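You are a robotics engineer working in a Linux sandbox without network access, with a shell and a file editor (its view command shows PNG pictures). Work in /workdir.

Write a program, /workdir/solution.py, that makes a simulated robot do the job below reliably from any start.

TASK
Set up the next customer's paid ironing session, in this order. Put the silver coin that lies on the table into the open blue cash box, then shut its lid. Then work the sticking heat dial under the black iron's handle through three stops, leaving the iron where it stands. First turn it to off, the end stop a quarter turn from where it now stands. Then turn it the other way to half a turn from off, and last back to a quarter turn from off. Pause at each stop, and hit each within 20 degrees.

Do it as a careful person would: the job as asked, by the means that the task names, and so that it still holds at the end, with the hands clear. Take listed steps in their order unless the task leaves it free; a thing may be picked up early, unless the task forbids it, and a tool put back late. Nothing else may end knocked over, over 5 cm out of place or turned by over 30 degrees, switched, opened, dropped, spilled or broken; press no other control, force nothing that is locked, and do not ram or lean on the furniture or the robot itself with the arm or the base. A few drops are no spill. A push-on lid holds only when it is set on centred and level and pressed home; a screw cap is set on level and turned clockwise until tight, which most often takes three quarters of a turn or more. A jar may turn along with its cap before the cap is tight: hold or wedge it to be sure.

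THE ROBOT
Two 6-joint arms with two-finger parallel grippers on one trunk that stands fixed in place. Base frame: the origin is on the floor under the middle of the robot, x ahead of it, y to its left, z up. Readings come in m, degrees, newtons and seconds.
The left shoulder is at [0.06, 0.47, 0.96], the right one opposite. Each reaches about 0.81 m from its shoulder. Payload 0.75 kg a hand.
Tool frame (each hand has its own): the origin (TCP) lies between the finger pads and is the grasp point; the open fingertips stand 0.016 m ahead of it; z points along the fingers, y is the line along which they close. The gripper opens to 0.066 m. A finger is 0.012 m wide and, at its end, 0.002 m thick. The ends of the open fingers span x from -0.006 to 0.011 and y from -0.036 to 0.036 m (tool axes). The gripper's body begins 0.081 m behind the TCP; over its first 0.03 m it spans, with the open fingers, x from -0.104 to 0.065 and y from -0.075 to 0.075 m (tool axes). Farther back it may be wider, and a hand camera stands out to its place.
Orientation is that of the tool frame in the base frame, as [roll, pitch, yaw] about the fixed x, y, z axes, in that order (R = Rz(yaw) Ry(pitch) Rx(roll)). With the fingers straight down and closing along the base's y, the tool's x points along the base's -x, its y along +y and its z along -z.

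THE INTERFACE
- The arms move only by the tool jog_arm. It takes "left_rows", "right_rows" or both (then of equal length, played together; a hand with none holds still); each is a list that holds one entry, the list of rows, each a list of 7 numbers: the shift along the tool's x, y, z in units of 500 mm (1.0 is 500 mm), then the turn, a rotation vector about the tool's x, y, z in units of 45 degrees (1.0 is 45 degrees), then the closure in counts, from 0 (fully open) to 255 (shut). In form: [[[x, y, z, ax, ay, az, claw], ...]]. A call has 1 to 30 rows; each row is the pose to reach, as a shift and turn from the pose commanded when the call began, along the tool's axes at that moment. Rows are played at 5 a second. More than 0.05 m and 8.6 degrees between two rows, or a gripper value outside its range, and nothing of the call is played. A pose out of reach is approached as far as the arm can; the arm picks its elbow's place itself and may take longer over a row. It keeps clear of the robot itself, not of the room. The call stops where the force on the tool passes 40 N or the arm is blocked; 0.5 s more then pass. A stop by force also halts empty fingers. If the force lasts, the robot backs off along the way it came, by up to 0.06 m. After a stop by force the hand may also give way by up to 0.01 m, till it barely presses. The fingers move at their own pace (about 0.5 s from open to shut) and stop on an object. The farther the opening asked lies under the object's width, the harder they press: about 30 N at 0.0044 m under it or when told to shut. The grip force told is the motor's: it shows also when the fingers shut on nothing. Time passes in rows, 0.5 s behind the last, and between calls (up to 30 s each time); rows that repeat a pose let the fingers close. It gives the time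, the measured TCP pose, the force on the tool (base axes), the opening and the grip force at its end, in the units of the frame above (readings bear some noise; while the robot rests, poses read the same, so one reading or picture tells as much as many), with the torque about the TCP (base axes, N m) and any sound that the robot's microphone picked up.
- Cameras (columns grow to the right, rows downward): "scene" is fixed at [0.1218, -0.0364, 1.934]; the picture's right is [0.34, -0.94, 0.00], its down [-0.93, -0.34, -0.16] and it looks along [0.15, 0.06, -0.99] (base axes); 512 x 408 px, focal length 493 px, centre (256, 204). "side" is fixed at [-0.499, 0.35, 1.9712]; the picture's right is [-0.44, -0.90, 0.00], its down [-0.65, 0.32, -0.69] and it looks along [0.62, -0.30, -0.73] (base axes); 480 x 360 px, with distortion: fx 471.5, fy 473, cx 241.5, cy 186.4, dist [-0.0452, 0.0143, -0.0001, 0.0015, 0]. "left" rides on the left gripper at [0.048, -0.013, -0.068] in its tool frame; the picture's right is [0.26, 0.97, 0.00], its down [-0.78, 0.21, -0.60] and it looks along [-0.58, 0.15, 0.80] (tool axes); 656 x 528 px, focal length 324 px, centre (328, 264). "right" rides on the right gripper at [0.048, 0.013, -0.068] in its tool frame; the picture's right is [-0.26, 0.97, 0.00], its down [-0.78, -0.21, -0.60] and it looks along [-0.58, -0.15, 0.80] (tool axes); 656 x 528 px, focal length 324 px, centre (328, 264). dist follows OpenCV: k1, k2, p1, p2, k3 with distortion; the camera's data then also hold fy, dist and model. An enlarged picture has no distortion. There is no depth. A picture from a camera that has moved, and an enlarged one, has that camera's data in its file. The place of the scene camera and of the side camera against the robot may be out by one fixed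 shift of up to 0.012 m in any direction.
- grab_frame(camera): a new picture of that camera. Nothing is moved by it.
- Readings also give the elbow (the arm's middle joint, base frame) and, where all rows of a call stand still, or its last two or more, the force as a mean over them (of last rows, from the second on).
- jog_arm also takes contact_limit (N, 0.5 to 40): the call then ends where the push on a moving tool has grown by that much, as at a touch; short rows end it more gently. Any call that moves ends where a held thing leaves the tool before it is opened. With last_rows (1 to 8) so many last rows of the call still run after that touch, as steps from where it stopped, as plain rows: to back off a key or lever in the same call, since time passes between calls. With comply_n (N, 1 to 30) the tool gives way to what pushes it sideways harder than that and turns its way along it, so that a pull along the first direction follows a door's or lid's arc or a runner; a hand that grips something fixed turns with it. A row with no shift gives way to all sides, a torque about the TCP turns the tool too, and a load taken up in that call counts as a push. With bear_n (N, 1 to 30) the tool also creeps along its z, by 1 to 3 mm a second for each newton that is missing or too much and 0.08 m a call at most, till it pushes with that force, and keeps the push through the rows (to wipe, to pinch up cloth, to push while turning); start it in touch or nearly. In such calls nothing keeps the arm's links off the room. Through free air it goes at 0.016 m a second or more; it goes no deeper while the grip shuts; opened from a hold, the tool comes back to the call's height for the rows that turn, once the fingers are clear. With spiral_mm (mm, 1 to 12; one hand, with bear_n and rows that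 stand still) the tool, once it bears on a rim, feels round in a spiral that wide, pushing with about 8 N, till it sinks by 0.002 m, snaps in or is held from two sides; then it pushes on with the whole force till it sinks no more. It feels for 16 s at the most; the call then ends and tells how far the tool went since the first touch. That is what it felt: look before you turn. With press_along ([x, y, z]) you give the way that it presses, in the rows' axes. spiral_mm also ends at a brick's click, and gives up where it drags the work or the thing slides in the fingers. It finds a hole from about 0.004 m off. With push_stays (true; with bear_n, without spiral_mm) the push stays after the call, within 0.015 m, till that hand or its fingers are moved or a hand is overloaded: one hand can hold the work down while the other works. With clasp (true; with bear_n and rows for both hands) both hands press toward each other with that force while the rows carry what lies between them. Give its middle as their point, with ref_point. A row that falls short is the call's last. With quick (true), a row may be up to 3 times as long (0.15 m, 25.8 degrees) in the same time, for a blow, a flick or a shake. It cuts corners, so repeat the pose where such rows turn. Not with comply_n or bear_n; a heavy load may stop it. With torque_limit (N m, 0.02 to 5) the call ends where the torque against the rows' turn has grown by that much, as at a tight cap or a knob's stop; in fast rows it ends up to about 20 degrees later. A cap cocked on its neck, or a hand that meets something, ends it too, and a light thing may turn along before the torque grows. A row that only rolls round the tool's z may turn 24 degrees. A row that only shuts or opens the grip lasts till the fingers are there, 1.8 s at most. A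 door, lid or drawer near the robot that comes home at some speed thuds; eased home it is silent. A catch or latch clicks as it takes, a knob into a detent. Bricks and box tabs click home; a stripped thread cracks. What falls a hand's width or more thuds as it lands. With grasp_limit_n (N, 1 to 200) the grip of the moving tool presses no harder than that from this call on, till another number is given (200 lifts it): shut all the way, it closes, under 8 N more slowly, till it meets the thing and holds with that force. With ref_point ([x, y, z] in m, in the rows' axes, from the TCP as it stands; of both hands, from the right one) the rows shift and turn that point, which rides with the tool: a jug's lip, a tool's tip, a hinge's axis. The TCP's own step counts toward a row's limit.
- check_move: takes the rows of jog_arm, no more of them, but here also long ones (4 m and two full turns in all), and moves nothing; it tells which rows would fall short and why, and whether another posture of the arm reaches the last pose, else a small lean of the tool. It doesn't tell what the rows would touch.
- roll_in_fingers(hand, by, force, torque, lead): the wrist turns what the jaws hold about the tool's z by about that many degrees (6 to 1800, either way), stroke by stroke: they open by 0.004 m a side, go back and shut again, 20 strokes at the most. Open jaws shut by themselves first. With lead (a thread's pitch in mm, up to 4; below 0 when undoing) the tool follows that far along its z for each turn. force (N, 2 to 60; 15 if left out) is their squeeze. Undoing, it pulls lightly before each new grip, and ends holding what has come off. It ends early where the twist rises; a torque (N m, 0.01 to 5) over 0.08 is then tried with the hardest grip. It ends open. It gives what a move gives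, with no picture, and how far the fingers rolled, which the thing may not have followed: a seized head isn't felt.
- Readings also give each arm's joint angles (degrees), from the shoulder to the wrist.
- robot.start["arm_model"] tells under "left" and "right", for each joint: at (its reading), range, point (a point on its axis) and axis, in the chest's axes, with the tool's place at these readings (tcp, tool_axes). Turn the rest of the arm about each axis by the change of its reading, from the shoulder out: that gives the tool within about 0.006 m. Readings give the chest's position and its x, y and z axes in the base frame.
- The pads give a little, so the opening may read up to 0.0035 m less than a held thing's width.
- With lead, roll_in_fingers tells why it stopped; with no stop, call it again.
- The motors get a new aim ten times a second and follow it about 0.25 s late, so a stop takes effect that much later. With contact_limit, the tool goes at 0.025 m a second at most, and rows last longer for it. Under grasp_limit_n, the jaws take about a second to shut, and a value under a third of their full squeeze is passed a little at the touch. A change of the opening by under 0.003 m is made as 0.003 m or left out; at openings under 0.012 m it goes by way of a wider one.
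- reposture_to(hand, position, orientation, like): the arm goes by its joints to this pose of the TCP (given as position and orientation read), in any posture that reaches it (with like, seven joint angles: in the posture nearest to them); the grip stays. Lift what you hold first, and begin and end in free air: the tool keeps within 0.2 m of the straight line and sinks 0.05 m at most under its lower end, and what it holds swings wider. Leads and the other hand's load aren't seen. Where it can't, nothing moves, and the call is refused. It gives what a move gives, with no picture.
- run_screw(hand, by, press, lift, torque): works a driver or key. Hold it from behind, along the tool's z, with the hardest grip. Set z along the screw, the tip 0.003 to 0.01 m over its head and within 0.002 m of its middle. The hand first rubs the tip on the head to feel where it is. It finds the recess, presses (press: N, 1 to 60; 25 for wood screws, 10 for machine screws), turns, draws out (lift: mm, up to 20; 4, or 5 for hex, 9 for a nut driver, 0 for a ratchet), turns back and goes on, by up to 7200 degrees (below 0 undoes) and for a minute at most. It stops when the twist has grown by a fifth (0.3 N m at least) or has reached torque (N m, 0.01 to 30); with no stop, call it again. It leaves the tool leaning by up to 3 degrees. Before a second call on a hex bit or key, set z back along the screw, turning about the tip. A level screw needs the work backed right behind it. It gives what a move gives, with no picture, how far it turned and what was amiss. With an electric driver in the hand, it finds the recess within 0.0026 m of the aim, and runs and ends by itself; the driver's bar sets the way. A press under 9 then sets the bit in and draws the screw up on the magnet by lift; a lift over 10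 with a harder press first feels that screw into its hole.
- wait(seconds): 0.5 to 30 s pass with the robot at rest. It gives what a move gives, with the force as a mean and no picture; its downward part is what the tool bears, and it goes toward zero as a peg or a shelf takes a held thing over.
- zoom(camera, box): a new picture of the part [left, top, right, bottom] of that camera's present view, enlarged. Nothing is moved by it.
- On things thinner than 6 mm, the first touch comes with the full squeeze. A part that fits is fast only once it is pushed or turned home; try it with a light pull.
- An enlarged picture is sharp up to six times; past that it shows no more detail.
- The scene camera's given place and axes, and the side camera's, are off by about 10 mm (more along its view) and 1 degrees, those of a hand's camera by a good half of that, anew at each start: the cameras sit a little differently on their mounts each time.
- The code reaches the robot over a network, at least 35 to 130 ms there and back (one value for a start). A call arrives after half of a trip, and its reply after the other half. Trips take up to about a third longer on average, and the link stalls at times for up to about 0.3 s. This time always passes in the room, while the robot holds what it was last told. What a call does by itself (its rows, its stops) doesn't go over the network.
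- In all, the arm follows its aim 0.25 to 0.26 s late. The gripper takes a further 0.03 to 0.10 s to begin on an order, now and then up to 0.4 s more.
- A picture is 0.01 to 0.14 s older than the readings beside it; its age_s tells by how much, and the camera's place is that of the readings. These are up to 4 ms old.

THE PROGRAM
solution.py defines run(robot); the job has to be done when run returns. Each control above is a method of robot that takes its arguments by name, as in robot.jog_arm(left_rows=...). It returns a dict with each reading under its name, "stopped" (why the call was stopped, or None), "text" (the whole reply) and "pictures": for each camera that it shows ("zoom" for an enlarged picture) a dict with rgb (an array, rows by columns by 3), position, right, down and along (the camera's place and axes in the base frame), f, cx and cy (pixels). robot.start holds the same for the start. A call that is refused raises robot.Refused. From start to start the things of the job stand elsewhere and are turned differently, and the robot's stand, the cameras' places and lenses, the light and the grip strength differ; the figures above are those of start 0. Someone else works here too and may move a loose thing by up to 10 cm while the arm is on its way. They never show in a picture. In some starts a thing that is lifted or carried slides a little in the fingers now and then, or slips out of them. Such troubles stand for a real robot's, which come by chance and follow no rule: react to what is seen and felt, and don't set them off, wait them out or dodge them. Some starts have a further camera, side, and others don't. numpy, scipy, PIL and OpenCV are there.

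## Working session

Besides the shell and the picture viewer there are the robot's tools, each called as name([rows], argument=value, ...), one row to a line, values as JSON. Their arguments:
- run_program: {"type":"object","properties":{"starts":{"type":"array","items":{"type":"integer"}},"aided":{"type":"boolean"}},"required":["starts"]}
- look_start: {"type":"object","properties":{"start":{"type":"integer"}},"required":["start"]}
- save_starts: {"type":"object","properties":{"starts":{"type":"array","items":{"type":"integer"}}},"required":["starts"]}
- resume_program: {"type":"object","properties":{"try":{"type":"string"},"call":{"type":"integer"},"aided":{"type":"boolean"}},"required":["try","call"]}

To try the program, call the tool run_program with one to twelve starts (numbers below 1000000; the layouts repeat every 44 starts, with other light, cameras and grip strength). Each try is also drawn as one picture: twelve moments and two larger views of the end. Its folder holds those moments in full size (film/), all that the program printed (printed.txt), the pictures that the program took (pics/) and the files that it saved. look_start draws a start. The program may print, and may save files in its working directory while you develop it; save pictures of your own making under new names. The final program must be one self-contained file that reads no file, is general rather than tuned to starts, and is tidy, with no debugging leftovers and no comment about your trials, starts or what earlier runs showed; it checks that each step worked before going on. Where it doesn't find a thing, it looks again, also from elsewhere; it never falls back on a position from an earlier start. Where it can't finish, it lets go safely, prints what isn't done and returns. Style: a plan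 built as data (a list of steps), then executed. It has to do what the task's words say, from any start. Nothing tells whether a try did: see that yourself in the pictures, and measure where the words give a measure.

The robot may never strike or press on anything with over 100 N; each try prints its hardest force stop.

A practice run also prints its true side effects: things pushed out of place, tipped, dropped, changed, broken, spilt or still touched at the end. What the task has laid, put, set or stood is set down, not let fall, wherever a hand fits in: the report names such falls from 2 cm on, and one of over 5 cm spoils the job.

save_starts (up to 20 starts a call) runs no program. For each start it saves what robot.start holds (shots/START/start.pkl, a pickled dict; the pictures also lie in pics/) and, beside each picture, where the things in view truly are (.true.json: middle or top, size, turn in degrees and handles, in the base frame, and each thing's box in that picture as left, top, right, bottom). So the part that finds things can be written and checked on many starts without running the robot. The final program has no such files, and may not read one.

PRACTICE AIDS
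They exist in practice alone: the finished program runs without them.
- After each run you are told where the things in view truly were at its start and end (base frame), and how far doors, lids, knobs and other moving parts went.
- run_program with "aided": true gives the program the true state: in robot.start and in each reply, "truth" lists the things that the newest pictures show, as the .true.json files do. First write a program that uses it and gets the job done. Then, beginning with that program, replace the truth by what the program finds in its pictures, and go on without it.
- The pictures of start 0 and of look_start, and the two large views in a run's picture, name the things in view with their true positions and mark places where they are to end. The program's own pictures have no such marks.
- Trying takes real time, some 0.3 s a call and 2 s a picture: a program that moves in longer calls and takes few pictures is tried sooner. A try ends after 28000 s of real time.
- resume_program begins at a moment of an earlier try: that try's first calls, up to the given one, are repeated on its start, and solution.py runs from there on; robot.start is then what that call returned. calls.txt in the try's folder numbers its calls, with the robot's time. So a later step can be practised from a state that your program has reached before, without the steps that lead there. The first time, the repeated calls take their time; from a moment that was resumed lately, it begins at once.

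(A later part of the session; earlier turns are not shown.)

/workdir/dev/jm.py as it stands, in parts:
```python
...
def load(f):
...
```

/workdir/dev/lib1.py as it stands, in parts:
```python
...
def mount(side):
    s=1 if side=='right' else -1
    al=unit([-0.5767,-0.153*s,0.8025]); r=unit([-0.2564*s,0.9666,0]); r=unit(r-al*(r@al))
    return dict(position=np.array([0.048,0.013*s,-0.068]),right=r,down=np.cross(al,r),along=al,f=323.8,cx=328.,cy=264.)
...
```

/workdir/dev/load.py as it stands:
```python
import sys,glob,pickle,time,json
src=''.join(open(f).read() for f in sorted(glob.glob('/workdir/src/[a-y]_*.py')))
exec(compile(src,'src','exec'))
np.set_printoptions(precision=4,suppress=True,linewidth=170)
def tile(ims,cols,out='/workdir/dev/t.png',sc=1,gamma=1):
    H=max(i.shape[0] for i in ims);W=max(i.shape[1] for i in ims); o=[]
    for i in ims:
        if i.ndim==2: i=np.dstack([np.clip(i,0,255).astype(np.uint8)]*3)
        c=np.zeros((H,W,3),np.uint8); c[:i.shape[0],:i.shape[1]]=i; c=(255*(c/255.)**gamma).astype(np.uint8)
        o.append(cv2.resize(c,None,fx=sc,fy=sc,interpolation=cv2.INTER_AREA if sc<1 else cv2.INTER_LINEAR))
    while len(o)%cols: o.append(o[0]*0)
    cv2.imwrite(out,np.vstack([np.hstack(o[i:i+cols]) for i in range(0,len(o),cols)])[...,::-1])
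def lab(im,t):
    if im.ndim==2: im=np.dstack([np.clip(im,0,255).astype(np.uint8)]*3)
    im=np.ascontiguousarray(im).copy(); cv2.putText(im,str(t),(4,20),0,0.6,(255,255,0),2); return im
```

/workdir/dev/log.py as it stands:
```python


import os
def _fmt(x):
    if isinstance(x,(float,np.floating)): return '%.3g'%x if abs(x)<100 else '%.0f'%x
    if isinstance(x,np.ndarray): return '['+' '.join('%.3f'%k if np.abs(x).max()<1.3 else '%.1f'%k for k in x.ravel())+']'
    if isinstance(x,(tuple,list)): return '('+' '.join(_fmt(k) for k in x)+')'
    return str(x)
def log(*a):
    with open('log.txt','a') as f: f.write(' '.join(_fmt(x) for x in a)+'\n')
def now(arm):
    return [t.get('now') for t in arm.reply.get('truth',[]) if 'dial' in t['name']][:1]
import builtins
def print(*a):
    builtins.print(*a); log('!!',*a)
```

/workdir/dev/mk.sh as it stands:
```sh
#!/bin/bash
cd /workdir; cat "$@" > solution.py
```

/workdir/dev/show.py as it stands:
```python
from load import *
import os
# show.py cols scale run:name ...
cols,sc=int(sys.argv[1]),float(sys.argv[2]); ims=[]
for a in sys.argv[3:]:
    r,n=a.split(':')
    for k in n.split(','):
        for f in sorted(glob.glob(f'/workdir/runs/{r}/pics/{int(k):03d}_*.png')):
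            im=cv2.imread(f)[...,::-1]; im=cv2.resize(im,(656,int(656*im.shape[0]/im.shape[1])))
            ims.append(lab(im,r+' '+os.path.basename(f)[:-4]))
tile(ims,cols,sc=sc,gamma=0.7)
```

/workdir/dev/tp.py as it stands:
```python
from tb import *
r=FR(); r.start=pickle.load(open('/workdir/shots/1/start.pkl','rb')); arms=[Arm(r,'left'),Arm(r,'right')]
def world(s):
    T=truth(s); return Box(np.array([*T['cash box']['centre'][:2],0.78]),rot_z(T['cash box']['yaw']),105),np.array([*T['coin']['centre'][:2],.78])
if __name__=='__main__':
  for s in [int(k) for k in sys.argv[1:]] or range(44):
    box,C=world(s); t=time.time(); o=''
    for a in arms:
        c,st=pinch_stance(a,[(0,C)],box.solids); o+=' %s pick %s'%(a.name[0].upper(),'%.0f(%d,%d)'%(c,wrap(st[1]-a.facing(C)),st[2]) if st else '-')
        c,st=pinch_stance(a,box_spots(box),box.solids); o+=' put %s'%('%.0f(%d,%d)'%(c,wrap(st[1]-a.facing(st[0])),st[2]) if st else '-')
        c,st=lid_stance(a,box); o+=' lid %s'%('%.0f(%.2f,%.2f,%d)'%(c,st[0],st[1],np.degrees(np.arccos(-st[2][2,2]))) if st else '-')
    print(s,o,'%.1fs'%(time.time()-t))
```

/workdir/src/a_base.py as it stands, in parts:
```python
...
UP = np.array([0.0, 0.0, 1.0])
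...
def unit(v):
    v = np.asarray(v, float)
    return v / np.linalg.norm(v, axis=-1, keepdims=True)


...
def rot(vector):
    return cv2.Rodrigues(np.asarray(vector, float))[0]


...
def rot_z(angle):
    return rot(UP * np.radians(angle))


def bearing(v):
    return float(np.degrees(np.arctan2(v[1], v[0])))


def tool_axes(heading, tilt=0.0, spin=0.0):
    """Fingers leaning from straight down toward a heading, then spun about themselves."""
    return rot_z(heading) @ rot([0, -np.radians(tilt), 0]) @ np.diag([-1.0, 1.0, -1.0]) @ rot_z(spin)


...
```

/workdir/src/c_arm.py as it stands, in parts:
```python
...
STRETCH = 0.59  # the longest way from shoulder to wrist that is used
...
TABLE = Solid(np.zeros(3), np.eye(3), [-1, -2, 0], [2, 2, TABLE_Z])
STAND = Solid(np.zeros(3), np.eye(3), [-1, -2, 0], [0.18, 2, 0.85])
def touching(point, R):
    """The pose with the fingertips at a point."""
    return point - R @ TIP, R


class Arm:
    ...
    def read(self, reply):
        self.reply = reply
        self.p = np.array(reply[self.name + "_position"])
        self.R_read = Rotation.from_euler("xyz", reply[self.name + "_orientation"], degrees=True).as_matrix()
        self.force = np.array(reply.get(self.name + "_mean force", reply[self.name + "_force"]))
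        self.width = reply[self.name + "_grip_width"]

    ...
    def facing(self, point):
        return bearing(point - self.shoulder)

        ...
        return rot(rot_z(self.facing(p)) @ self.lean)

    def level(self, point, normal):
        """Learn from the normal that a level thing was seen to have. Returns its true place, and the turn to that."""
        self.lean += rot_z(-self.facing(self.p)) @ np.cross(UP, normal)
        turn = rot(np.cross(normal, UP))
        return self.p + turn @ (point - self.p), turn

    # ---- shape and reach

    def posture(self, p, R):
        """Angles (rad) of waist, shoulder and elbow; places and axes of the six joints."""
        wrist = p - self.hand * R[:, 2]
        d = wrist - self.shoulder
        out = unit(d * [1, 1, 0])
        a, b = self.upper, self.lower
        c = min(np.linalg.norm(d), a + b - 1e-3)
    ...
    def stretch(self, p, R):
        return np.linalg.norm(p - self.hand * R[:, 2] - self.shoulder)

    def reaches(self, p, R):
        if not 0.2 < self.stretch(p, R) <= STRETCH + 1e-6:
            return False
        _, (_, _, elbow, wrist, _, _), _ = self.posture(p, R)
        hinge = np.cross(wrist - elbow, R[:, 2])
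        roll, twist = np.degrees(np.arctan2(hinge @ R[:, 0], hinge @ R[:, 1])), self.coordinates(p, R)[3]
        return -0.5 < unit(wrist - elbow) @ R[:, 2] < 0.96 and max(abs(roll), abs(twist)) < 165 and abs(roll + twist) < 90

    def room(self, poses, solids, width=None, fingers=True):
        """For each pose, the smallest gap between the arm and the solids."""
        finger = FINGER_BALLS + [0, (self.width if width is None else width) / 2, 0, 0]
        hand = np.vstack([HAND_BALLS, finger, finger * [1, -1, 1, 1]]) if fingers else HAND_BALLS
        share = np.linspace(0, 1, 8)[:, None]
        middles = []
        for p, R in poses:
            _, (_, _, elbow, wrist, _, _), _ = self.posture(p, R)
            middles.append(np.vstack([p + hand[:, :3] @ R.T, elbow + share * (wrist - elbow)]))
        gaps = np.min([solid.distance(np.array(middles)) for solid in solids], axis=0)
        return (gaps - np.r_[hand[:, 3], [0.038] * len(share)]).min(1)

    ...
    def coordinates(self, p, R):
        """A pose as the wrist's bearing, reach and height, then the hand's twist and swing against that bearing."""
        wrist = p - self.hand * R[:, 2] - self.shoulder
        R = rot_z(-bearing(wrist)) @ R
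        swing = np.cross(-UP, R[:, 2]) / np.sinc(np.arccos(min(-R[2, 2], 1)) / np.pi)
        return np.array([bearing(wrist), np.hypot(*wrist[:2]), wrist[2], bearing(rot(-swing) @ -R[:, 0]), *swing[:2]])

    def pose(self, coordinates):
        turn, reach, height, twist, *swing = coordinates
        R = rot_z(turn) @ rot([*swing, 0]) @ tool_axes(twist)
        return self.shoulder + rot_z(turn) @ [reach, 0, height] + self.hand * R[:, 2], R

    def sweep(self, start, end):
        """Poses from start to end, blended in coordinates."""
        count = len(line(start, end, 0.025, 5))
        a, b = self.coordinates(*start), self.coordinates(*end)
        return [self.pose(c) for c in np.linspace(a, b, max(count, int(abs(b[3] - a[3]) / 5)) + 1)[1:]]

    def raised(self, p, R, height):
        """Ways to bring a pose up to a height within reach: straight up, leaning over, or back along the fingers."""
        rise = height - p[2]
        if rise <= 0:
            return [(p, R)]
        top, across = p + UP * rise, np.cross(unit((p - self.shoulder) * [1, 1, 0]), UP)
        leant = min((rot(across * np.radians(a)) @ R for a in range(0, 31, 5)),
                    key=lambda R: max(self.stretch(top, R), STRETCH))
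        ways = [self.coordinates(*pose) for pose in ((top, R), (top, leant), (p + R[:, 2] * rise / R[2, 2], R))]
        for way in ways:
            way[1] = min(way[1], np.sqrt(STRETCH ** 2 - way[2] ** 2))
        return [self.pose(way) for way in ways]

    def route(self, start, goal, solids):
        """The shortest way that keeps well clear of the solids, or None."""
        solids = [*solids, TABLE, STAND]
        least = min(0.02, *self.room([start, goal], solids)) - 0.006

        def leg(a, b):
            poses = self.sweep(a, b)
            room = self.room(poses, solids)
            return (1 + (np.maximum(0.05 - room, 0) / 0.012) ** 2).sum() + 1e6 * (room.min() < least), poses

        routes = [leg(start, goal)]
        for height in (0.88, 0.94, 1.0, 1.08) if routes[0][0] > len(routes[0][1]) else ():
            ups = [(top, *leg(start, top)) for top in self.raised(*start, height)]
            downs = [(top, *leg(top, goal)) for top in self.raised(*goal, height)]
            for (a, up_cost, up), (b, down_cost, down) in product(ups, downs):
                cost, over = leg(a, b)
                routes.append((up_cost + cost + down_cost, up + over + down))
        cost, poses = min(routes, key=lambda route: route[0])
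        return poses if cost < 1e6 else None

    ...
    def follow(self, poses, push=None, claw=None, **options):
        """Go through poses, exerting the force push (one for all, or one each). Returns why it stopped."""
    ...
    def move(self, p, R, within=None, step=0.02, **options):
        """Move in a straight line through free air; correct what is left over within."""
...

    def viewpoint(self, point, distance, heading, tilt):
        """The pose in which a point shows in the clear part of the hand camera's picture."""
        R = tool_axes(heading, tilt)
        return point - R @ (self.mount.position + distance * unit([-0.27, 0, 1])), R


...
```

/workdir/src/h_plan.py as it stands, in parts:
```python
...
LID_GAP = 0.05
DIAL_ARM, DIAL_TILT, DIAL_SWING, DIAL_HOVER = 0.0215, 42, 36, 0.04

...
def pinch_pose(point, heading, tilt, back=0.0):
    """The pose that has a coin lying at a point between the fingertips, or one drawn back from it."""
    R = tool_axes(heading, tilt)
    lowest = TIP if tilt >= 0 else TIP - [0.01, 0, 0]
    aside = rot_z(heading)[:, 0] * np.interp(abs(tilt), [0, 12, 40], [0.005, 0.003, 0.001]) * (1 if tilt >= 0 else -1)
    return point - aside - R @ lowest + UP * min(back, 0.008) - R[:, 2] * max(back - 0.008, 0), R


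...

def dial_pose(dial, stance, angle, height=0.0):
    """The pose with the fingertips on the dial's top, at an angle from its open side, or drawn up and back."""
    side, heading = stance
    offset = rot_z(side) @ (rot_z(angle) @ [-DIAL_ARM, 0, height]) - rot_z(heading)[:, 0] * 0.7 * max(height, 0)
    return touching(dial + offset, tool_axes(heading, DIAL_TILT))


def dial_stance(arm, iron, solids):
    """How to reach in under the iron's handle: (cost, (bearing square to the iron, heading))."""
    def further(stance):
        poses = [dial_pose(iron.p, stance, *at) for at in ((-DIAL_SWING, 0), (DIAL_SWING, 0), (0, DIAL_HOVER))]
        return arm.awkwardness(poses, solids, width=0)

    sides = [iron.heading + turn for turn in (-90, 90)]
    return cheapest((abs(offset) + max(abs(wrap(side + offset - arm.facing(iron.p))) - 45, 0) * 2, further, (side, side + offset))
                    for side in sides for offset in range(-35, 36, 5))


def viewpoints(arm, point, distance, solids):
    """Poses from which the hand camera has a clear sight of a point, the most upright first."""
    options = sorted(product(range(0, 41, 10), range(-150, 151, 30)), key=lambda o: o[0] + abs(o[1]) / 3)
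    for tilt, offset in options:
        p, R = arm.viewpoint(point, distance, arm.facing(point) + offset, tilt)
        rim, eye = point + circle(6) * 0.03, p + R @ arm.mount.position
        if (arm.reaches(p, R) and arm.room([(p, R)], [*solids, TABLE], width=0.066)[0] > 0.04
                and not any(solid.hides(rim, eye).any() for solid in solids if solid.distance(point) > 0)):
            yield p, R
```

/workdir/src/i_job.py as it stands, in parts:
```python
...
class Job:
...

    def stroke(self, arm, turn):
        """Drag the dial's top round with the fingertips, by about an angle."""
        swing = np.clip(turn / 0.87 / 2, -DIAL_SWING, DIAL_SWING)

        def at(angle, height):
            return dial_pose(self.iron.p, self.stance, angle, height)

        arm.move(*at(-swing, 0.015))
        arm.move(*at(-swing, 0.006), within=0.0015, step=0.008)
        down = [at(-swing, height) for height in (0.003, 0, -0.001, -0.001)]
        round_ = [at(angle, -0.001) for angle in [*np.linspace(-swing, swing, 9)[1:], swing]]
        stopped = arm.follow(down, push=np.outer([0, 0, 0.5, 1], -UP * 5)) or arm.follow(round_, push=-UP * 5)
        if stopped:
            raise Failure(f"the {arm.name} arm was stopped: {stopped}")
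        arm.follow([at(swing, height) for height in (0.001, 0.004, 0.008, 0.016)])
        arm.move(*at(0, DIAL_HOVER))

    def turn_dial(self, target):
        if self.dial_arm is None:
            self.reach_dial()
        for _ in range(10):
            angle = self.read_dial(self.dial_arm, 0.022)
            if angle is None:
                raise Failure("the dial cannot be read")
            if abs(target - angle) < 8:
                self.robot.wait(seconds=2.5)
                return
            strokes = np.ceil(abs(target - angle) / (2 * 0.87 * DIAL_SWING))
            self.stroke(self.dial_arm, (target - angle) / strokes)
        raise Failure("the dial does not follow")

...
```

```bash
cd /workdir && cat runs/027_start3/log.txt; ls runs/027_start3/pics | grep zoom.png | tr '\n' ' '; python dev/show.py 3 0.65 027_start3:$(ls runs/027_start3/pics | grep zoom.png | tail -6 | cut -c1-3 | tr '\n' ',' | sed 's/,$//')
```

```text
box [0.346 0.325 0.780] -106 105 71.2
iron [0.560 -0.325 0.836] 96 1.52
  dial [0.566 -0.308 0.831] index 92.3 True angle 90.0 q 1.9 (90)
dial right 5 (2.3 -2.7) 17.8
  dial [0.569 -0.313 0.833] index 91.3 True angle 90.2 q 2.1 (90)
stroke -25.9 [2.1 0.8 0.0]
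    15 r 27.4 th 16 z 15.5 F [-11.0 -2.0 5.0] (90) aim [0.3 -2.0 -7.4] 
    6 r 25.6 th 22 z 5.3 F [1.0 1.0 4.0] (90) aim [-2.2 -1.0 -6.3] 
    down r 24.7 th 36 z 0.9 F [-8.0 -3.0 14.0] (96.9) aim [-6.1 2.0 -19.9] 
    arc r 24.7 th 35 z 0.8 F [-17.0 -11.0 14.0] (96.4) aim [-3.6 9.3 -14.0] 
    arc r 24.8 th 33 z 0.6 F [-21.0 -14.0 19.0] (94.6) aim [-4.1 13.2 -15.9] 
    arc r 24.7 th 32 z 0.4 F [-28.0 -18.0 20.0] (94.2) aim [-3.5 17.5 -15.8] 
    arc r 21.5 th 16 z 0.9 F [-2.0 1.0 -1.0] (73.6) aim [0.997 -1.070 1.240] STOP
!! Trying to turn the dial to off: x.
!! Not done: turn the dial to off; take the hands clear.
003_zoom.png 004_zoom.png 008_zoom.png 010_zoom.png 016_zoom.png 018_zoom.png 020_zoom.png 022_zoom.png 025_zoom.png 027_zoom.png 
```

View /workdir/dev/t.png

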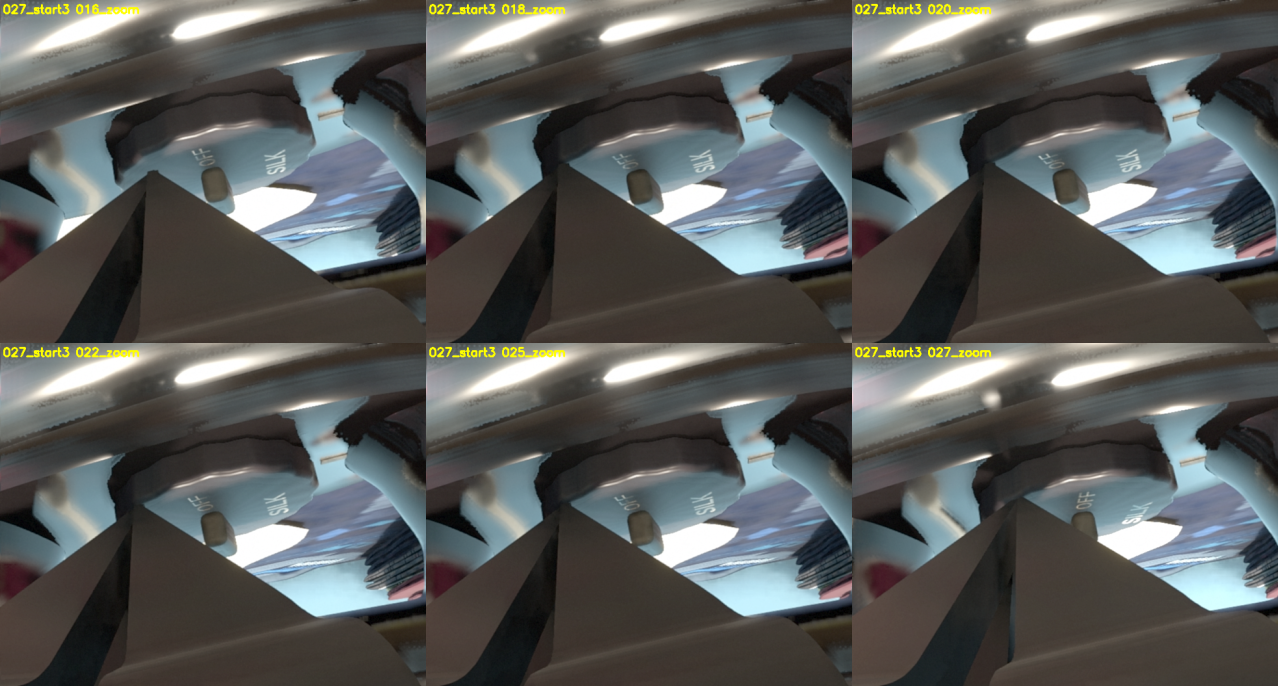

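```bash
cd /workdir && python - <<'E'
s=open('src/h_plan.py').read()
old=s[s.index("def dial_pose"):s.index("def dial_stance")]
new='''def dial_pose(dial, stance, angle, height=0.0, radius=DIAL_ARM):
    """The pose with the fingertips on the dial's top, at an angle from its open side, or drawn up and back."""
    side, heading = stance
    offset = rot_z(side + angle) @ [-radius, 0, height] - rot_z(heading)[:, 0] * 0.8 * max(height - 0.004, 0)
    return touching(dial + offset, tool_axes(heading, DIAL_TILT))


'''
open('src/h_plan.py','w').write(s.replace(old,new))
s=open('src/i_job.py').read()
old=s[s.index("    def stroke"):s.index("    def turn_dial")]
new='''    def stroke(self, arm, turn):
        """Drag the dial's top round with the fingertips. The arc keeps to wherever they have come to rest."""
        def at(*place):
            return dial_pose(self.iron.p, self.stance, *place)

        def contact():
            x, y, z = (arm.tip - self.iron.p) @ rot_z(self.stance[0])
            log("    tip", bearing([-x, -y]), z * 1e3, np.hypot(x, y) * 1e3, (arm.force @ rot_z(self.stance[0])).round(), now(arm))
            return bearing([-x, -y]), z, np.hypot(x, y)

        log("   stroke", turn)
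        arm.move(*at(-turn / 2, 0.014))
        arm.move(*at(-turn / 2, 0.004), within=0.001, step=0.004)
        contact()
        stopped = arm.follow([at(-turn / 2, z) for z in (0.0025, 0.001, 0, 0, 0)], push=np.outer([0, 0, 0.3, 0.7, 1], -UP * 5))
        angle, height, radius = contact()
        start, lag = angle, 0
        for goal in start + turn * np.array([0.35, 0.7, 1, 1]):
            if stopped or abs(lag) > 20 or abs(start + turn - angle) < 3:
                break
            arc = np.linspace(angle + lag, goal + lag, 5)[[1, 2, 3, 4, 4]]
            stopped = arm.follow([at(a, height - 0.0005, radius + 0.0005) for a in arc], push=-UP * 5)
            angle, height, radius = contact()
            lag = arc[-1] - angle
        arm.follow([at(angle, height + z, radius) for z in (0, 0.002, 0.005, 0.009, 0.014)])
        arm.move(*at(0, DIAL_HOVER))

'''
s=s.replace(old,new).replace("(2 * 0.87 * DIAL_SWING)","(2 * DIAL_SWING)")
open('src/i_job.py','w').write(s)
s=open('src/h_plan.py').read()
open('src/h_plan.py','w').write(s.replace("0.0215, 42, 36, 0.04","0.0215, 42, 32, 0.04"))
E
printf '\n\nPLAN=PLAN[:2]+PLAN[4:]\n' > dev/only_dial.py; dev/mk.sh src/[a-i]_*.py dev/log.py dev/only_dial.py
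```

```text
(no output)
```

run_program(starts=[3,13,22,2], aided=true)

```text
start 3: the program ran to its end; ended at 166 s after 119 calls; force stops 0; side effects: none; picture: runs/028_start3/film.png
truly, at the start (base frame, m): coin middle [0.477, 0.046, 0.781], turned 158.0 degrees; cash box middle [0.343, 0.347, 0.806], turned -105.0 degrees; cash box lid middle [0.469, 0.314, 0.914], turned to 105.0 degrees (shut 0.0, open 105.0); iron's heat dial middle [0.564, -0.297, 0.832], turned to 90.0 degrees (shut 0.0, open 270.0); coin middle [0.363, 0.401, 0.785], turned -96.0 degrees; iron rest middle [0.56, 0.6, 0.793], turned -90.0 degrees
truly, at the end (base frame, m): coin middle [0.477, 0.046, 0.781], turned 158.0 degrees; cash box middle [0.343, 0.347, 0.806], turned -105.0 degrees; cash box lid middle [0.469, 0.314, 0.914], turned to 105.0 degrees (shut 0.0, open 105.0); iron's heat dial middle [0.564, -0.297, 0.832], turned to 96.0 degrees (shut 0.0, open 270.0); coin middle [0.363, 0.401, 0.785], turned -96.0 degrees
truly, parts that move: cash box lid turns from 0 (shut) to 105 (open) degrees: 105 at the start, 105 to 105 on the way, 105 at the end; iron's heat dial turns from 0 (shut) to 270 (open) degrees: 90 at the start, -0 to 178.7 on the way, 96 at the end
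Done.

start 13: the program ran to its end; ended at 163 s after 107 calls; force stops 0; side effects: none; picture: runs/028_start13/film.png
truly, at the start (base frame, m): coin middle [0.339, -0.156, 0.781], turned -6.0 degrees; cash box middle [0.412, 0.131, 0.806], turned -93.0 degrees; cash box lid middle [0.542, 0.123, 0.914], turned to 105.0 degrees (shut 0.0, open 105.0); iron's heat dial middle [0.606, -0.36, 0.832], turned to 90.0 degrees (shut 0.0, open 270.0); coin middle [0.421, 0.188, 0.785], turned -84.0 degrees
truly, at the end (base frame, m): coin middle [0.339, -0.156, 0.781], turned -6.0 degrees; cash box middle [0.412, 0.131, 0.806], turned -93.0 degrees; cash box lid middle [0.542, 0.123, 0.914], turned to 105.0 degrees (shut 0.0, open 105.0); iron's heat dial middle [0.606, -0.36, 0.832], turned to 91.1 degrees (shut 0.0, open 270.0)
truly, parts that move: cash box lid turns from 0 (shut) to 105 (open) degrees: 105 at the start, 105 to 105 on the way, 105 at the end; iron's heat dial turns from 0 (shut) to 270 (open) degrees: 90 at the start, 8 to 174.9 on the way, 91.1 at the end
Done.

start 22: the program ran to its end; ended at 151 s after 105 calls; force stops 0; side effects: none; picture: runs/028_start22/film.png
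truly, at the start (base frame, m): coin middle [0.3, 0.04, 0.781], turned -142.0 degrees; cash box middle [0.329, 0.219, 0.806], turned -121.0 degrees; cash box lid middle [0.441, 0.153, 0.914], turned to 105.0 degrees (shut 0.0, open 105.0); iron's heat dial middle [0.603, -0.217, 0.832], turned to 90.0 degrees (shut 0.0, open 270.0); coin middle [0.363, 0.266, 0.785], turned -111.0 degrees
truly, at the end (base frame, m): coin middle [0.3, 0.04, 0.781], turned -142.0 degrees; cash box middle [0.329, 0.219, 0.806], turned -121.0 degrees; cash box lid middle [0.441, 0.153, 0.914], turned to 105.0 degrees (shut 0.0, open 105.0); iron's heat dial middle [0.604, -0.217, 0.832], turned to 94.8 degrees (shut 0.0, open 270.0)
truly, parts that move: cash box lid turns from 0 (shut) to 105 (open) degrees: 105 at the start, 105 to 105 on the way, 105 at the end; iron's heat dial turns from 0 (shut) to 270 (open) degrees: 90 at the start, 5.3 to 172.2 on the way, 94.8 at the end
Done.

start 2: the program ran to its end; ended at 156 s after 104 calls; force stops 0; side effects: none; picture: runs/028_start2/film.png
truly, at the start (base frame, m): coin middle [0.365, -0.137, 0.781], turned -47.0 degrees; cash box middle [0.423, 0.054, 0.807], turned -15.0 degrees; cash box lid middle [0.456, 0.18, 0.914], turned to 105.0 degrees (shut 0.0, open 105.0); iron's heat dial middle [0.654, -0.333, 0.832], turned to 90.0 degrees (shut 0.0, open 270.0); coin middle [0.369, 0.074, 0.785], turned -6.0 degrees
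truly, at the end (base frame, m): coin middle [0.365, -0.137, 0.781], turned -47.0 degrees; cash box middle [0.423, 0.054, 0.807], turned -15.0 degrees; cash box lid middle [0.456, 0.18, 0.914], turned to 105.0 degrees (shut 0.0, open 105.0); iron's heat dial middle [0.654, -0.333, 0.832], turned to 91.6 degrees (shut 0.0, open 270.0)
truly, parts that move: cash box lid turns from 0 (shut) to 105 (open) degrees: 105 at the start, 105 to 105 on the way, 105 at the end; iron's heat dial turns from 0 (shut) to 270 (open) degrees: 90 at the start, -0 to 180 on the way, 91.6 at the end
Done.
```

```bash
cd /workdir && cat > dev/strokes.py <<'E'
import sys,re
for f in sys.argv[1:]:
    print('==',f); o=''
    for l in open(f'/workdir/runs/{f}/log.txt'):
        w=l.replace('(',' ').replace(')',' ').replace('[',' ').replace(']',' ').split()
        if l.startswith('   stroke'): o='%4.0f:'%float(w[1])
        elif l.startswith('    tip'): o+=' |%3.0f z%4.1f r%4.1f F%d,%d,%d d%s'%(*map(float,w[1:7]),'%.0f'%float(w[7]) if len(w)>7 else '')
        elif l.startswith('  dial') and o: print(o,'->',w[8],w[6][0]); o=''
        elif l.startswith('!!') or l.startswith('dial'): print(l.strip()[:150])
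E
python dev/strokes.py 028_start3 028_start13 028_start2
```

```text
== 028_start3
dial right 5 (2.27 -2.73) 17.7
 -45: | 22 z 2.9 r22.4 F-1,-1,4 d90 | 26 z 1.8 r22.6 F-3,0,11 d90 | 21 z 1.8 r23.2 F-8,-6,8 d86 | -9 z 1.9 r23.9 F-12,-6,12 d59 |-22 z 1.7 r24.0 F-12,-6,9 d47 |-19 z 1.7 r24.3 F13,5,1 d50 -> 53.0 T
 -53: | 24 z 4.6 r20.8 F-11,-5,4 d52 | 31 z 1.6 r22.2 F-2,-1,9 d53 | 19 z 1.6 r22.8 F-6,-4,7 d42 | -8 z 1.4 r23.5 F-13,-6,9 d19 |-25 z 1.5 r24.1 F-12,-5,10 d3 |-21 z 1.6 r23.8 F12,5,1 d6 -> 8.1 T
  -8: | -2 z 2.6 r22.5 F-10,-6,4 d7 | 10 z 1.2 r21.4 F1,1,10 d8 | 10 z 1.6 r21.9 F1,1,4 d8 |  8 z 1.4 r22.8 F-5,-5,6 d6 |  1 z 1.2 r23.4 F-6,-5,8 d-0 -> 1.0 T
  60: |-26 z 3.5 r21.6 F13,6,-7 d0 |-25 z 1.7 r21.3 F-3,-1,11 d0 |  2 z 1.5 r22.2 F13,8,0 d23 | 12 z 1.5 r23.8 F12,7,0 d31 | 38 z-0.5 r26.5 F-8,-2,8 d51 | 32 z-6.3 r31.8 F-3,-1,2 d51 -> 51.9 T
  43: |-25 z 3.3 r22.3 F-11,-6,4 d51 |-18 z 1.6 r20.8 F0,0,11 d52 | -1 z 1.4 r22.0 F13,7,-2 d66 |  8 z 1.6 r22.6 F9,6,1 d71 | 21 z 1.7 r22.3 F-4,2,5 d83 | 23 z 1.6 r22.5 F-2,1,6 d85 -> 85.6 T
  47: |-25 z 2.0 r21.6 F-13,-4,5 d84 |-24 z 1.9 r21.4 F3,4,11 d86 | -8 z 1.6 r22.6 F14,6,0 d98 |  8 z 2.0 r24.3 F13,7,-1 d110 | 24 z-0.4 r27.1 F-4,-1,6 d117 -> 118.0 T
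  62: |-30 z 4.2 r21.8 F2,2,5 d118 |-36 z 2.0 r23.5 F-5,-2,14 d116 |-16 z 1.8 r25.1 F12,5,1 d132 | -2 z-1.4 r28.8 F4,6,1 d141 | 36 z-4.5 r30.5 F-11,-2,10 d179 | 32 z-6.1 r32.7 F12,2,1 d179 -> 178.8 T
 -45: | 14 z 5.5 r20.4 F-11,-6,4 d179 | 28 z 1.4 r22.4 F0,-1,10 d179 | 20 z 1.7 r23.5 F-9,-5,8 d170 | -6 z 1.6 r24.3 F-14,-6,11 d148 |-16 z 1.4 r24.6 F-10,-6,9 d137 -> 136.4 T
 -46: | 22 z 3.0 r20.8 F2,0,4 d136 | 25 z 2.2 r21.4 F-6,-2,12 d138 | 22 z 2.1 r21.1 F-4,-5,12 d136 |-22 z 1.9 r22.4 F-12,-5,13 d97 -> 96.5 T
!! Done.
== 028_start13
dial right 0 (-10.1 -10.1) 10.3
 -44: | 20 z 4.0 r22.4 F2,3,3 d90 | 21 z 1.4 r21.0 F-9,-4,14 d89 |  3 z 1.2 r20.8 F-12,-7,15 d74 |-14 z 1.4 r21.1 F-12,-8,12 d58 |-23 z 1.3 r21.9 F-11,-8,13 d48 -> 43.9 F
 -44: | 19 z 5.8 r20.4 F0,1,4 d45 | 22 z 0.8 r21.5 F0,0,12 d46 | 13 z 0.9 r20.9 F-8,-5,13 d38 |-18 z 0.8 r22.1 F-14,-8,12 d11 |-19 z 0.8 r22.3 F-12,-7,11 d9 -> 7.1 F
  58: |-30 z 3.7 r21.9 F2,0,5 d8 |-26 z 0.9 r21.1 F-3,-1,11 d10 | -5 z 1.1 r21.8 F16,10,0 d29 | 11 z 1.0 r23.2 F14,8,0 d40 | 27 z 1.2 r23.1 F-8,0,8 d54 | 36 z 1.1 r23.0 F-1,3,8 d61 -> 59.2 F
  60: |-34 z 7.6 r20.0 F-3,-3,3 d61 |-29 z 1.2 r21.4 F-4,-4,12 d60 | -8 z 1.0 r21.9 F16,9,0 d78 |  9 z 1.2 r22.6 F15,8,1 d92 | 26 z 1.0 r22.2 F-11,-3,11 d107 | 30 z 1.1 r22.1 F-10,-2,9 d111 -> 110.0 F
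  35: |-18 z 5.4 r21.7 F-4,-1,4 d111 |-15 z 1.6 r20.7 F-2,-2,14 d111 | -1 z 1.5 r21.1 F15,9,0 d122 |  5 z 1.5 r21.6 F13,9,1 d128 | 18 z 1.8 r21.2 F3,5,4 d138 -> 137.1 F
  43: |-24 z 6.3 r21.2 F1,2,3 d138 |-22 z 1.3 r22.0 F-5,-3,13 d138 |-12 z 1.3 r22.8 F13,9,2 d146 |  5 z 1.4 r23.0 F14,10,2 d161 | 16 z 1.6 r22.7 F-3,2,8 d171 | 20 z 1.2 r22.4 F-9,-1,10 d174 -> 173.7 F
 -42: | 18 z 5.8 r20.9 F-14,-6,3 d175 | 22 z 0.9 r21.3 F0,2,12 d174 | 17 z 0.8 r21.6 F-11,-8,13 d170 |-17 z 0.9 r22.1 F-14,-8,11 d140 -> 137.8 F
 -48: | 25 z 6.6 r20.3 F2,2,5 d139 | 23 z 1.4 r21.0 F-2,-3,10 d138 |  9 z 1.6 r21.4 F-14,-8,11 d126 |-17 z 1.3 r22.6 F-13,-8,12 d102 |-22 z 1.2 r22.9 F-11,-8,10 d96 |-27 z 1.4 r23.3 F-12,-8,10 d92 -> 89.8 F
!! Done.
== 028_start2
dial right 25 (-55.6 -30.6) 12.5
 -45: | 22 z 3.3 r22.7 F0,2,4 d90 | 24 z 0.8 r21.9 F-2,-6,13 d90 |  6 z 1.1 r21.8 F-2,-17,10 d73 | -8 z 0.9 r22.0 F-3,-16,11 d61 |-23 z 0.9 r22.0 F-2,-16,11 d47 -> 45.6 T
 -46: | 10 z11.6 r21.6 F-2,-18,2 d46 | 26 z 0.8 r22.3 F-2,-8,12 d46 |  9 z 0.9 r22.2 F-2,-16,10 d31 | -5 z 0.8 r22.0 F-3,-17,10 d16 |-21 z 0.8 r22.2 F-3,-17,10 d2 -> 1.7 T
  59: |-28 z 3.7 r21.5 F0,7,4 d2 |-31 z 1.6 r21.8 F-2,-14,10 d-0 | -9 z 1.5 r21.9 F3,19,0 d20 | 10 z 1.8 r22.4 F2,20,0 d37 | 30 z 1.8 r23.0 F4,21,0 d54 -> 54.7 T
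  63: |-33 z 4.5 r21.7 F2,8,4 d55 |-32 z 0.7 r21.8 F-2,-10,10 d54 |-10 z 0.9 r21.5 F4,19,0 d73 | 13 z 1.0 r22.1 F3,19,0 d93 | 28 z 1.0 r22.4 F3,15,0 d106 -> 105.7 T
  37: |-17 z 2.6 r22.6 F0,6,3 d106 |-20 z 0.6 r21.9 F-1,-12,12 d105 | -6 z 0.9 r21.7 F3,19,2 d118 |  6 z 0.9 r21.8 F3,19,1 d128 | 18 z 1.0 r22.1 F3,19,2 d140 -> 139.3 T
  41: |-21 z 4.1 r22.5 F0,3,4 d140 |-20 z 0.9 r21.4 F-3,0,13 d140 | -4 z 1.2 r20.9 F3,18,3 d154 |  9 z 1.0 r21.2 F3,19,2 d167 | 23 z 1.3 r21.3 F3,19,2 d180 -> 179.6 T
 -45: | 17 z 5.0 r21.6 F-2,-18,2 d180 | 27 z 2.9 r20.6 F-3,-13,13 d180 | 12 z 2.8 r20.4 F-4,-17,10 d166 | -7 z 2.6 r20.2 F-4,-17,11 d149 |-17 z 3.0 r20.8 F-4,-16,10 d139 -> 139.7 T
 -50: | 24 z 5.4 r20.5 F-1,-2,4 d140 | 26 z 0.9 r20.6 F-1,-2,13 d140 |  6 z 1.0 r20.3 F-3,-17,10 d122 | -7 z 1.2 r20.3 F-3,-18,9 d109 |-24 z 1.1 r20.8 F-3,-16,9 d93 -> 90.8 T
!! Done.
```

```bash
cd /workdir && ls runs/026_start10/pics | grep -E '(left|right).png' | tr '\n' ' '; python - <<'E'
import sys; sys.path.insert(0,'/workdir/dev')
from load import *
import os
ims=[]
for f in sorted(glob.glob('/workdir/runs/026_start10/pics/*_left.png')+glob.glob('/workdir/runs/026_start10/pics/*_right.png'))[2:14]:
    ims.append(lab(cv2.imread(f)[...,::-1],os.path.basename(f)))
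tile(ims,4,sc=0.55,gamma=.8)
E
```

```text
000_left.png 000_right.png 009_left.png 045_right.png 071_right.png 083_left.png 086_left.png 107_left.png 117_left.png 120_left.png 132_left.png 134_left.png 136_left.png 141_left.png 143_left.png 146_left.png 151_left.png 153_left.png 155_left.png 
```

View /workdir/dev/t.png

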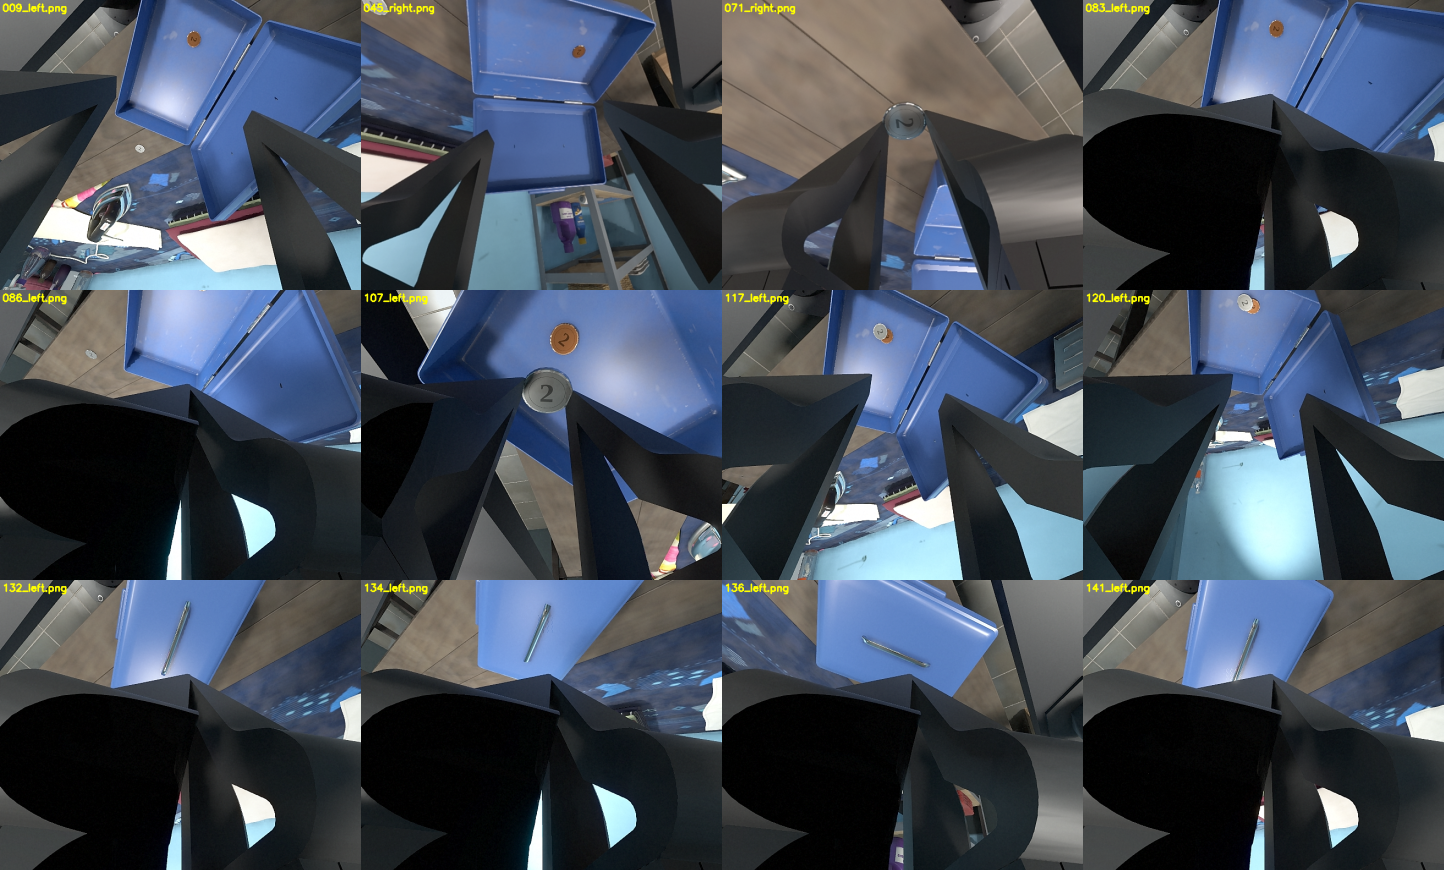

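```bash
cd /workdir && python - <<'E'
import pickle,numpy as np
d=pickle.load(open('shots/8/start.pkl','rb'))
m=d['arm_model']['left']
for k in m: print(k,m[k])
E
sed -n 28,44p runs/026_start8/calls.txt | tr '\n' ';'; for f in $(ls runs/026_start8/pics/*.json | tail -4); do echo $f; cat $f; echo; done
```

```text
at [7.49, -13.93, 0.0, 95.22, -0.03, 99.28, 7.35]
range [[-175.0, 175.0], [-104.0, 70.0], [0.0, 0.0], [2.0, 178.0], [-175.0, 175.0], [-105.0, 126.0], [-175.0, 175.0]]
point [[0.06, 0.47, -0.048], [0.06, 0.47, 0.0], [0.06, 0.47, 0.0], [0.0457, 0.4719, 0.3055], [0.2417, 0.4461, 0.3358], [0.3397, 0.4333, 0.3509], [0.3387, 0.4334, 0.2462]]
axis [[0.0, 0.0, -1.0], [0.1303, 0.9915, 0.0], [0.0, 0.0, 0.0], [0.1303, 0.9915, 0.0], [-0.9801, 0.1288, -0.1514], [0.1302, 0.9915, 0.0005], [0.0099, -0.0018, 1.0]]
slides [False, False, False, False, False, False, False]
tcp [0.3378, 0.4336, 0.1512]
tool_axes [[-1.0, 0.0015, 0.0091], [0.0015, 1.0, 0.0018], [-0.0091, 0.0018, -1.0]]
28 69.7 s zoom;29 71.0 s jog_arm;30 73.7 s jog_arm;31 73.8 s zoom;32 75.1 s jog_arm;33 76.0 s jog_arm;34 77.0 s jog_arm;35 79.8 s jog_arm;36 79.8 s zoom;37 80.9 s jog_arm;38 82.2 s jog_arm;39 83.4 s jog_arm;40 86.7 s jog_arm;41 94.2 s jog_arm;42 94.3 s grab_frame;43 102.1 s jog_arm;44 102.1 s zoom;runs/026_start8/pics/040_zoom.json
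{"position": [0.2472, 0.1311, 0.8783], "right": [0.9084, 0.4123, 0.0695], "down": [0.393, -0.8987, 0.1946], "along": [0.1427, -0.1494, -0.9784], "f": 733.7, "cx": 306.5, "cy": 326.3, "age_s": 0.038}
runs/026_start8/pics/046_zoom.json
{"position": [0.2483, 0.1286, 0.878], "right": [0.9075, 0.4126, 0.0784], "down": [0.3885, -0.8956, 0.2166], "along": [0.1596, -0.1662, -0.9731], "f": 732.4, "cx": 305.4, "cy": 328.5, "age_s": 0.049}
runs/026_start8/pics/054_left.json
{"position": [0.3108, 0.3513, 1.1507], "right": [0.216, 0.9755, -0.0406], "down": [0.8034, -0.154, 0.5752], "along": [0.5549, -0.157, -0.817], "f": 323.8, "cx": 328.0, "cy": 264.0, "age_s": 0.046}
runs/026_start8/pics/057_zoom.json
{"position": [0.1723, 0.0735, 1.0044], "right": [-0.7106, 0.7028, -0.0309], "down": [0.4638, 0.501, 0.7307], "along": [0.529, 0.505, -0.682], "f": 420.6, "cx": 353.3, "cy": 342.9, "age_s": 0.018}
```

```bash
cd /workdir && python - <<'E'
s=open('src/h_plan.py').read()
s=s.replace("np.interp(abs(tilt), [0, 12, 40], [0.005, 0.003, 0.001])","np.interp(abs(tilt), [0, 10, 20, 40], [0.005, 0.0028, 0.001, -0.0005])")
s=s.replace("def viewpoints(arm, point, distance, solids):","def viewpoints(arm, point, distance, aside, solids):").replace("arm.viewpoint(point, distance, arm.facing(point) + offset, tilt)","arm.viewpoint(point, distance, aside, arm.facing(point) + offset, tilt)")
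open('src/h_plan.py','w').write(s)

s=open('src/c_arm.py').read()
s=s.replace('''    def viewpoint(self, point, distance, heading, tilt):
        """The pose in which a point shows in the clear part of the hand camera's picture."""
        R = tool_axes(heading, tilt)
        return point - R @ (self.mount.position + distance * unit([-0.27, 0, 1])), R''','''    def viewpoint(self, point, distance, aside, heading, tilt):
        """The pose in which the hand camera sees a point at a slope aside from the line of the fingers."""
        R = tool_axes(heading, tilt)
        return point - R @ (self.mount.position + distance * unit([-aside, 0, 1])), R''')
old=s[s.index("    def reaches"):s.index("    def room")]
new='''    def reaches(self, p, R, slack=0.0):
        """Whether the joints can take a pose. A slack of one goes most of the way to their limits."""
        if not 0.2 - 0.02 * slack < self.stretch(p, R) <= STRETCH + 0.012 * slack:
            return False
        _, (_, _, elbow, wrist, _, _), _ = self.posture(p, R)
        hinge, bend = np.cross(wrist - elbow, R[:, 2]), np.degrees(np.arccos(unit(wrist - elbow) @ R[:, 2]))
        roll, twist = -np.degrees(np.arctan2(hinge @ R[:, 0], hinge @ R[:, 1])), self.coordinates(p, R)[3]
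        return abs(bend - 66) < 50 + 5 * slack and max(abs(roll), abs(twist)) < 162 + 7 * slack and abs(roll - twist) < 90

'''
s=s.replace(old,new)
old=s[s.index("    def raised"):s.index("    def route")]
new='''    def raised(self, p, R, height):
        """Ways to bring a pose up to a height within reach: straight up, leaning over, or back along the fingers."""
        rise = height - p[2]
        if rise <= 0:
            return [(p, R)]
        top, across = p + UP * rise, np.cross(unit((p - self.shoulder) * [1, 1, 0]), UP)
        leant = max((rot(across * np.radians(a)) @ R for a in range(0, 41, 5)), key=lambda R: self.reaches(top, R))
        ways = [self.coordinates(*pose) for pose in ((top, R), (top, leant), (p + R[:, 2] * rise / R[2, 2], R))]
        for way in ways:
            way[1] = min(way[1], np.sqrt(STRETCH ** 2 - way[2] ** 2))
        return [self.pose(way) for way in ways]

'''
s=s.replace(old,new)
old=s[s.index("    def route"):s.index("        routes = [leg(start, goal)]")]
new='''    def route(self, start, goal, solids):
        """The shortest way that keeps well clear of the solids and over the table, or None."""
        solids = [*solids, TABLE, STAND]
        least = min(0.02, *self.room([start, goal], solids)) - 0.006

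        def leg(a, b):
            poses = self.sweep(a, b)
            room, beside = self.room(poses, solids), np.array([p[0] < 0.235 for p, _ in poses])
            barred = room.min() < least or not all(self.reaches(*pose, 1) for pose in poses[1:])
            return (1 + (np.maximum(0.05 - room, 0) / 0.012) ** 2 + 10 * beside * self.holds_coin).sum() + 1e6 * barred, poses

'''
s=s.replace(old,new)
old=s[s.index("    def level"):s.index("    # ---- shape and reach")]
new='''    def level(self, point, normal):
        """Learn from the normal that a level thing was seen to have. Returns its true place, and the turn to that."""
        lean = self.lean + rot_z(-self.facing(self.p)) @ np.cross(UP, normal)
        if np.linalg.norm(lean) > np.radians(9):
            return point, np.eye(3)
        self.lean, turn = lean, rot(np.cross(normal, UP))
        return self.p + turn @ (point - self.p), turn

'''
s=s.replace(old,new)
open('src/c_arm.py','w').write(s)
E
cd dev; python tp.py 1 8 22 24 26 35 40 33 12 20 14 10
```

```text
1  L pick - put 26(80,0) lid 19(0.00,0.15,0) R pick 106(-140,-35) put - lid 66(0.00,0.12,48) 5.7s
8  L pick 26(-30,-10) put 21(50,0) lid 22(0.00,0.15,0) R pick 31(0,30) put - lid - 4.7s
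22  L pick 70(100,35) put 34(-140,0) lid 70(0.00,0.15,15) R pick 50(10,20) put - lid 77(0.10,0.15,40) 8.7s
24  L pick 101(-60,-35) put 26(80,0) lid 21(0.00,0.15,0) R pick 82(20,40) put - lid 77(0.05,0.12,48) 6.1s
26  L pick 92(-60,-20) put 14(10,0) lid 27(0.00,0.15,0) R pick 51(20,40) put - lid 69(-0.05,0.15,48) 4.3s
35  L pick - put 33(-20,5) lid 55(-0.05,0.15,7) R pick - put - lid 132(0.10,0.15,48) 7.8s
40  L pick - put 33(130,0) lid - R pick 39(-90,-15) put 62(-10,5) lid 39(0.00,0.15,15) 9.2s
33  L pick 124(50,40) put 26(-80,0) lid 59(-0.10,0.15,7) R pick 21(30,10) put 115(10,35) lid - 6.4s
12  L pick 27(-40,-10) put 34(140,0) lid 43(0.00,0.15,7) R pick 27(20,20) put - lid 144(0.10,0.12,48) 7.6s
20  L pick 42(90,25) put 18(30,0) lid 24(0.00,0.15,0) R pick 24(-20,20) put - lid 74(-0.10,0.15,48) 4.5s
14  L pick - put 32(-10,5) lid 135(-0.10,0.15,24) R pick 0(0,0) put 62(-20,5) lid 92(0.10,0.15,40) 8.4s
10  L pick 54(50,25) put 23(-70,0) lid 19(0.00,0.15,0) R pick 9(0,5) put 113(0,35) lid - 5.4s
```

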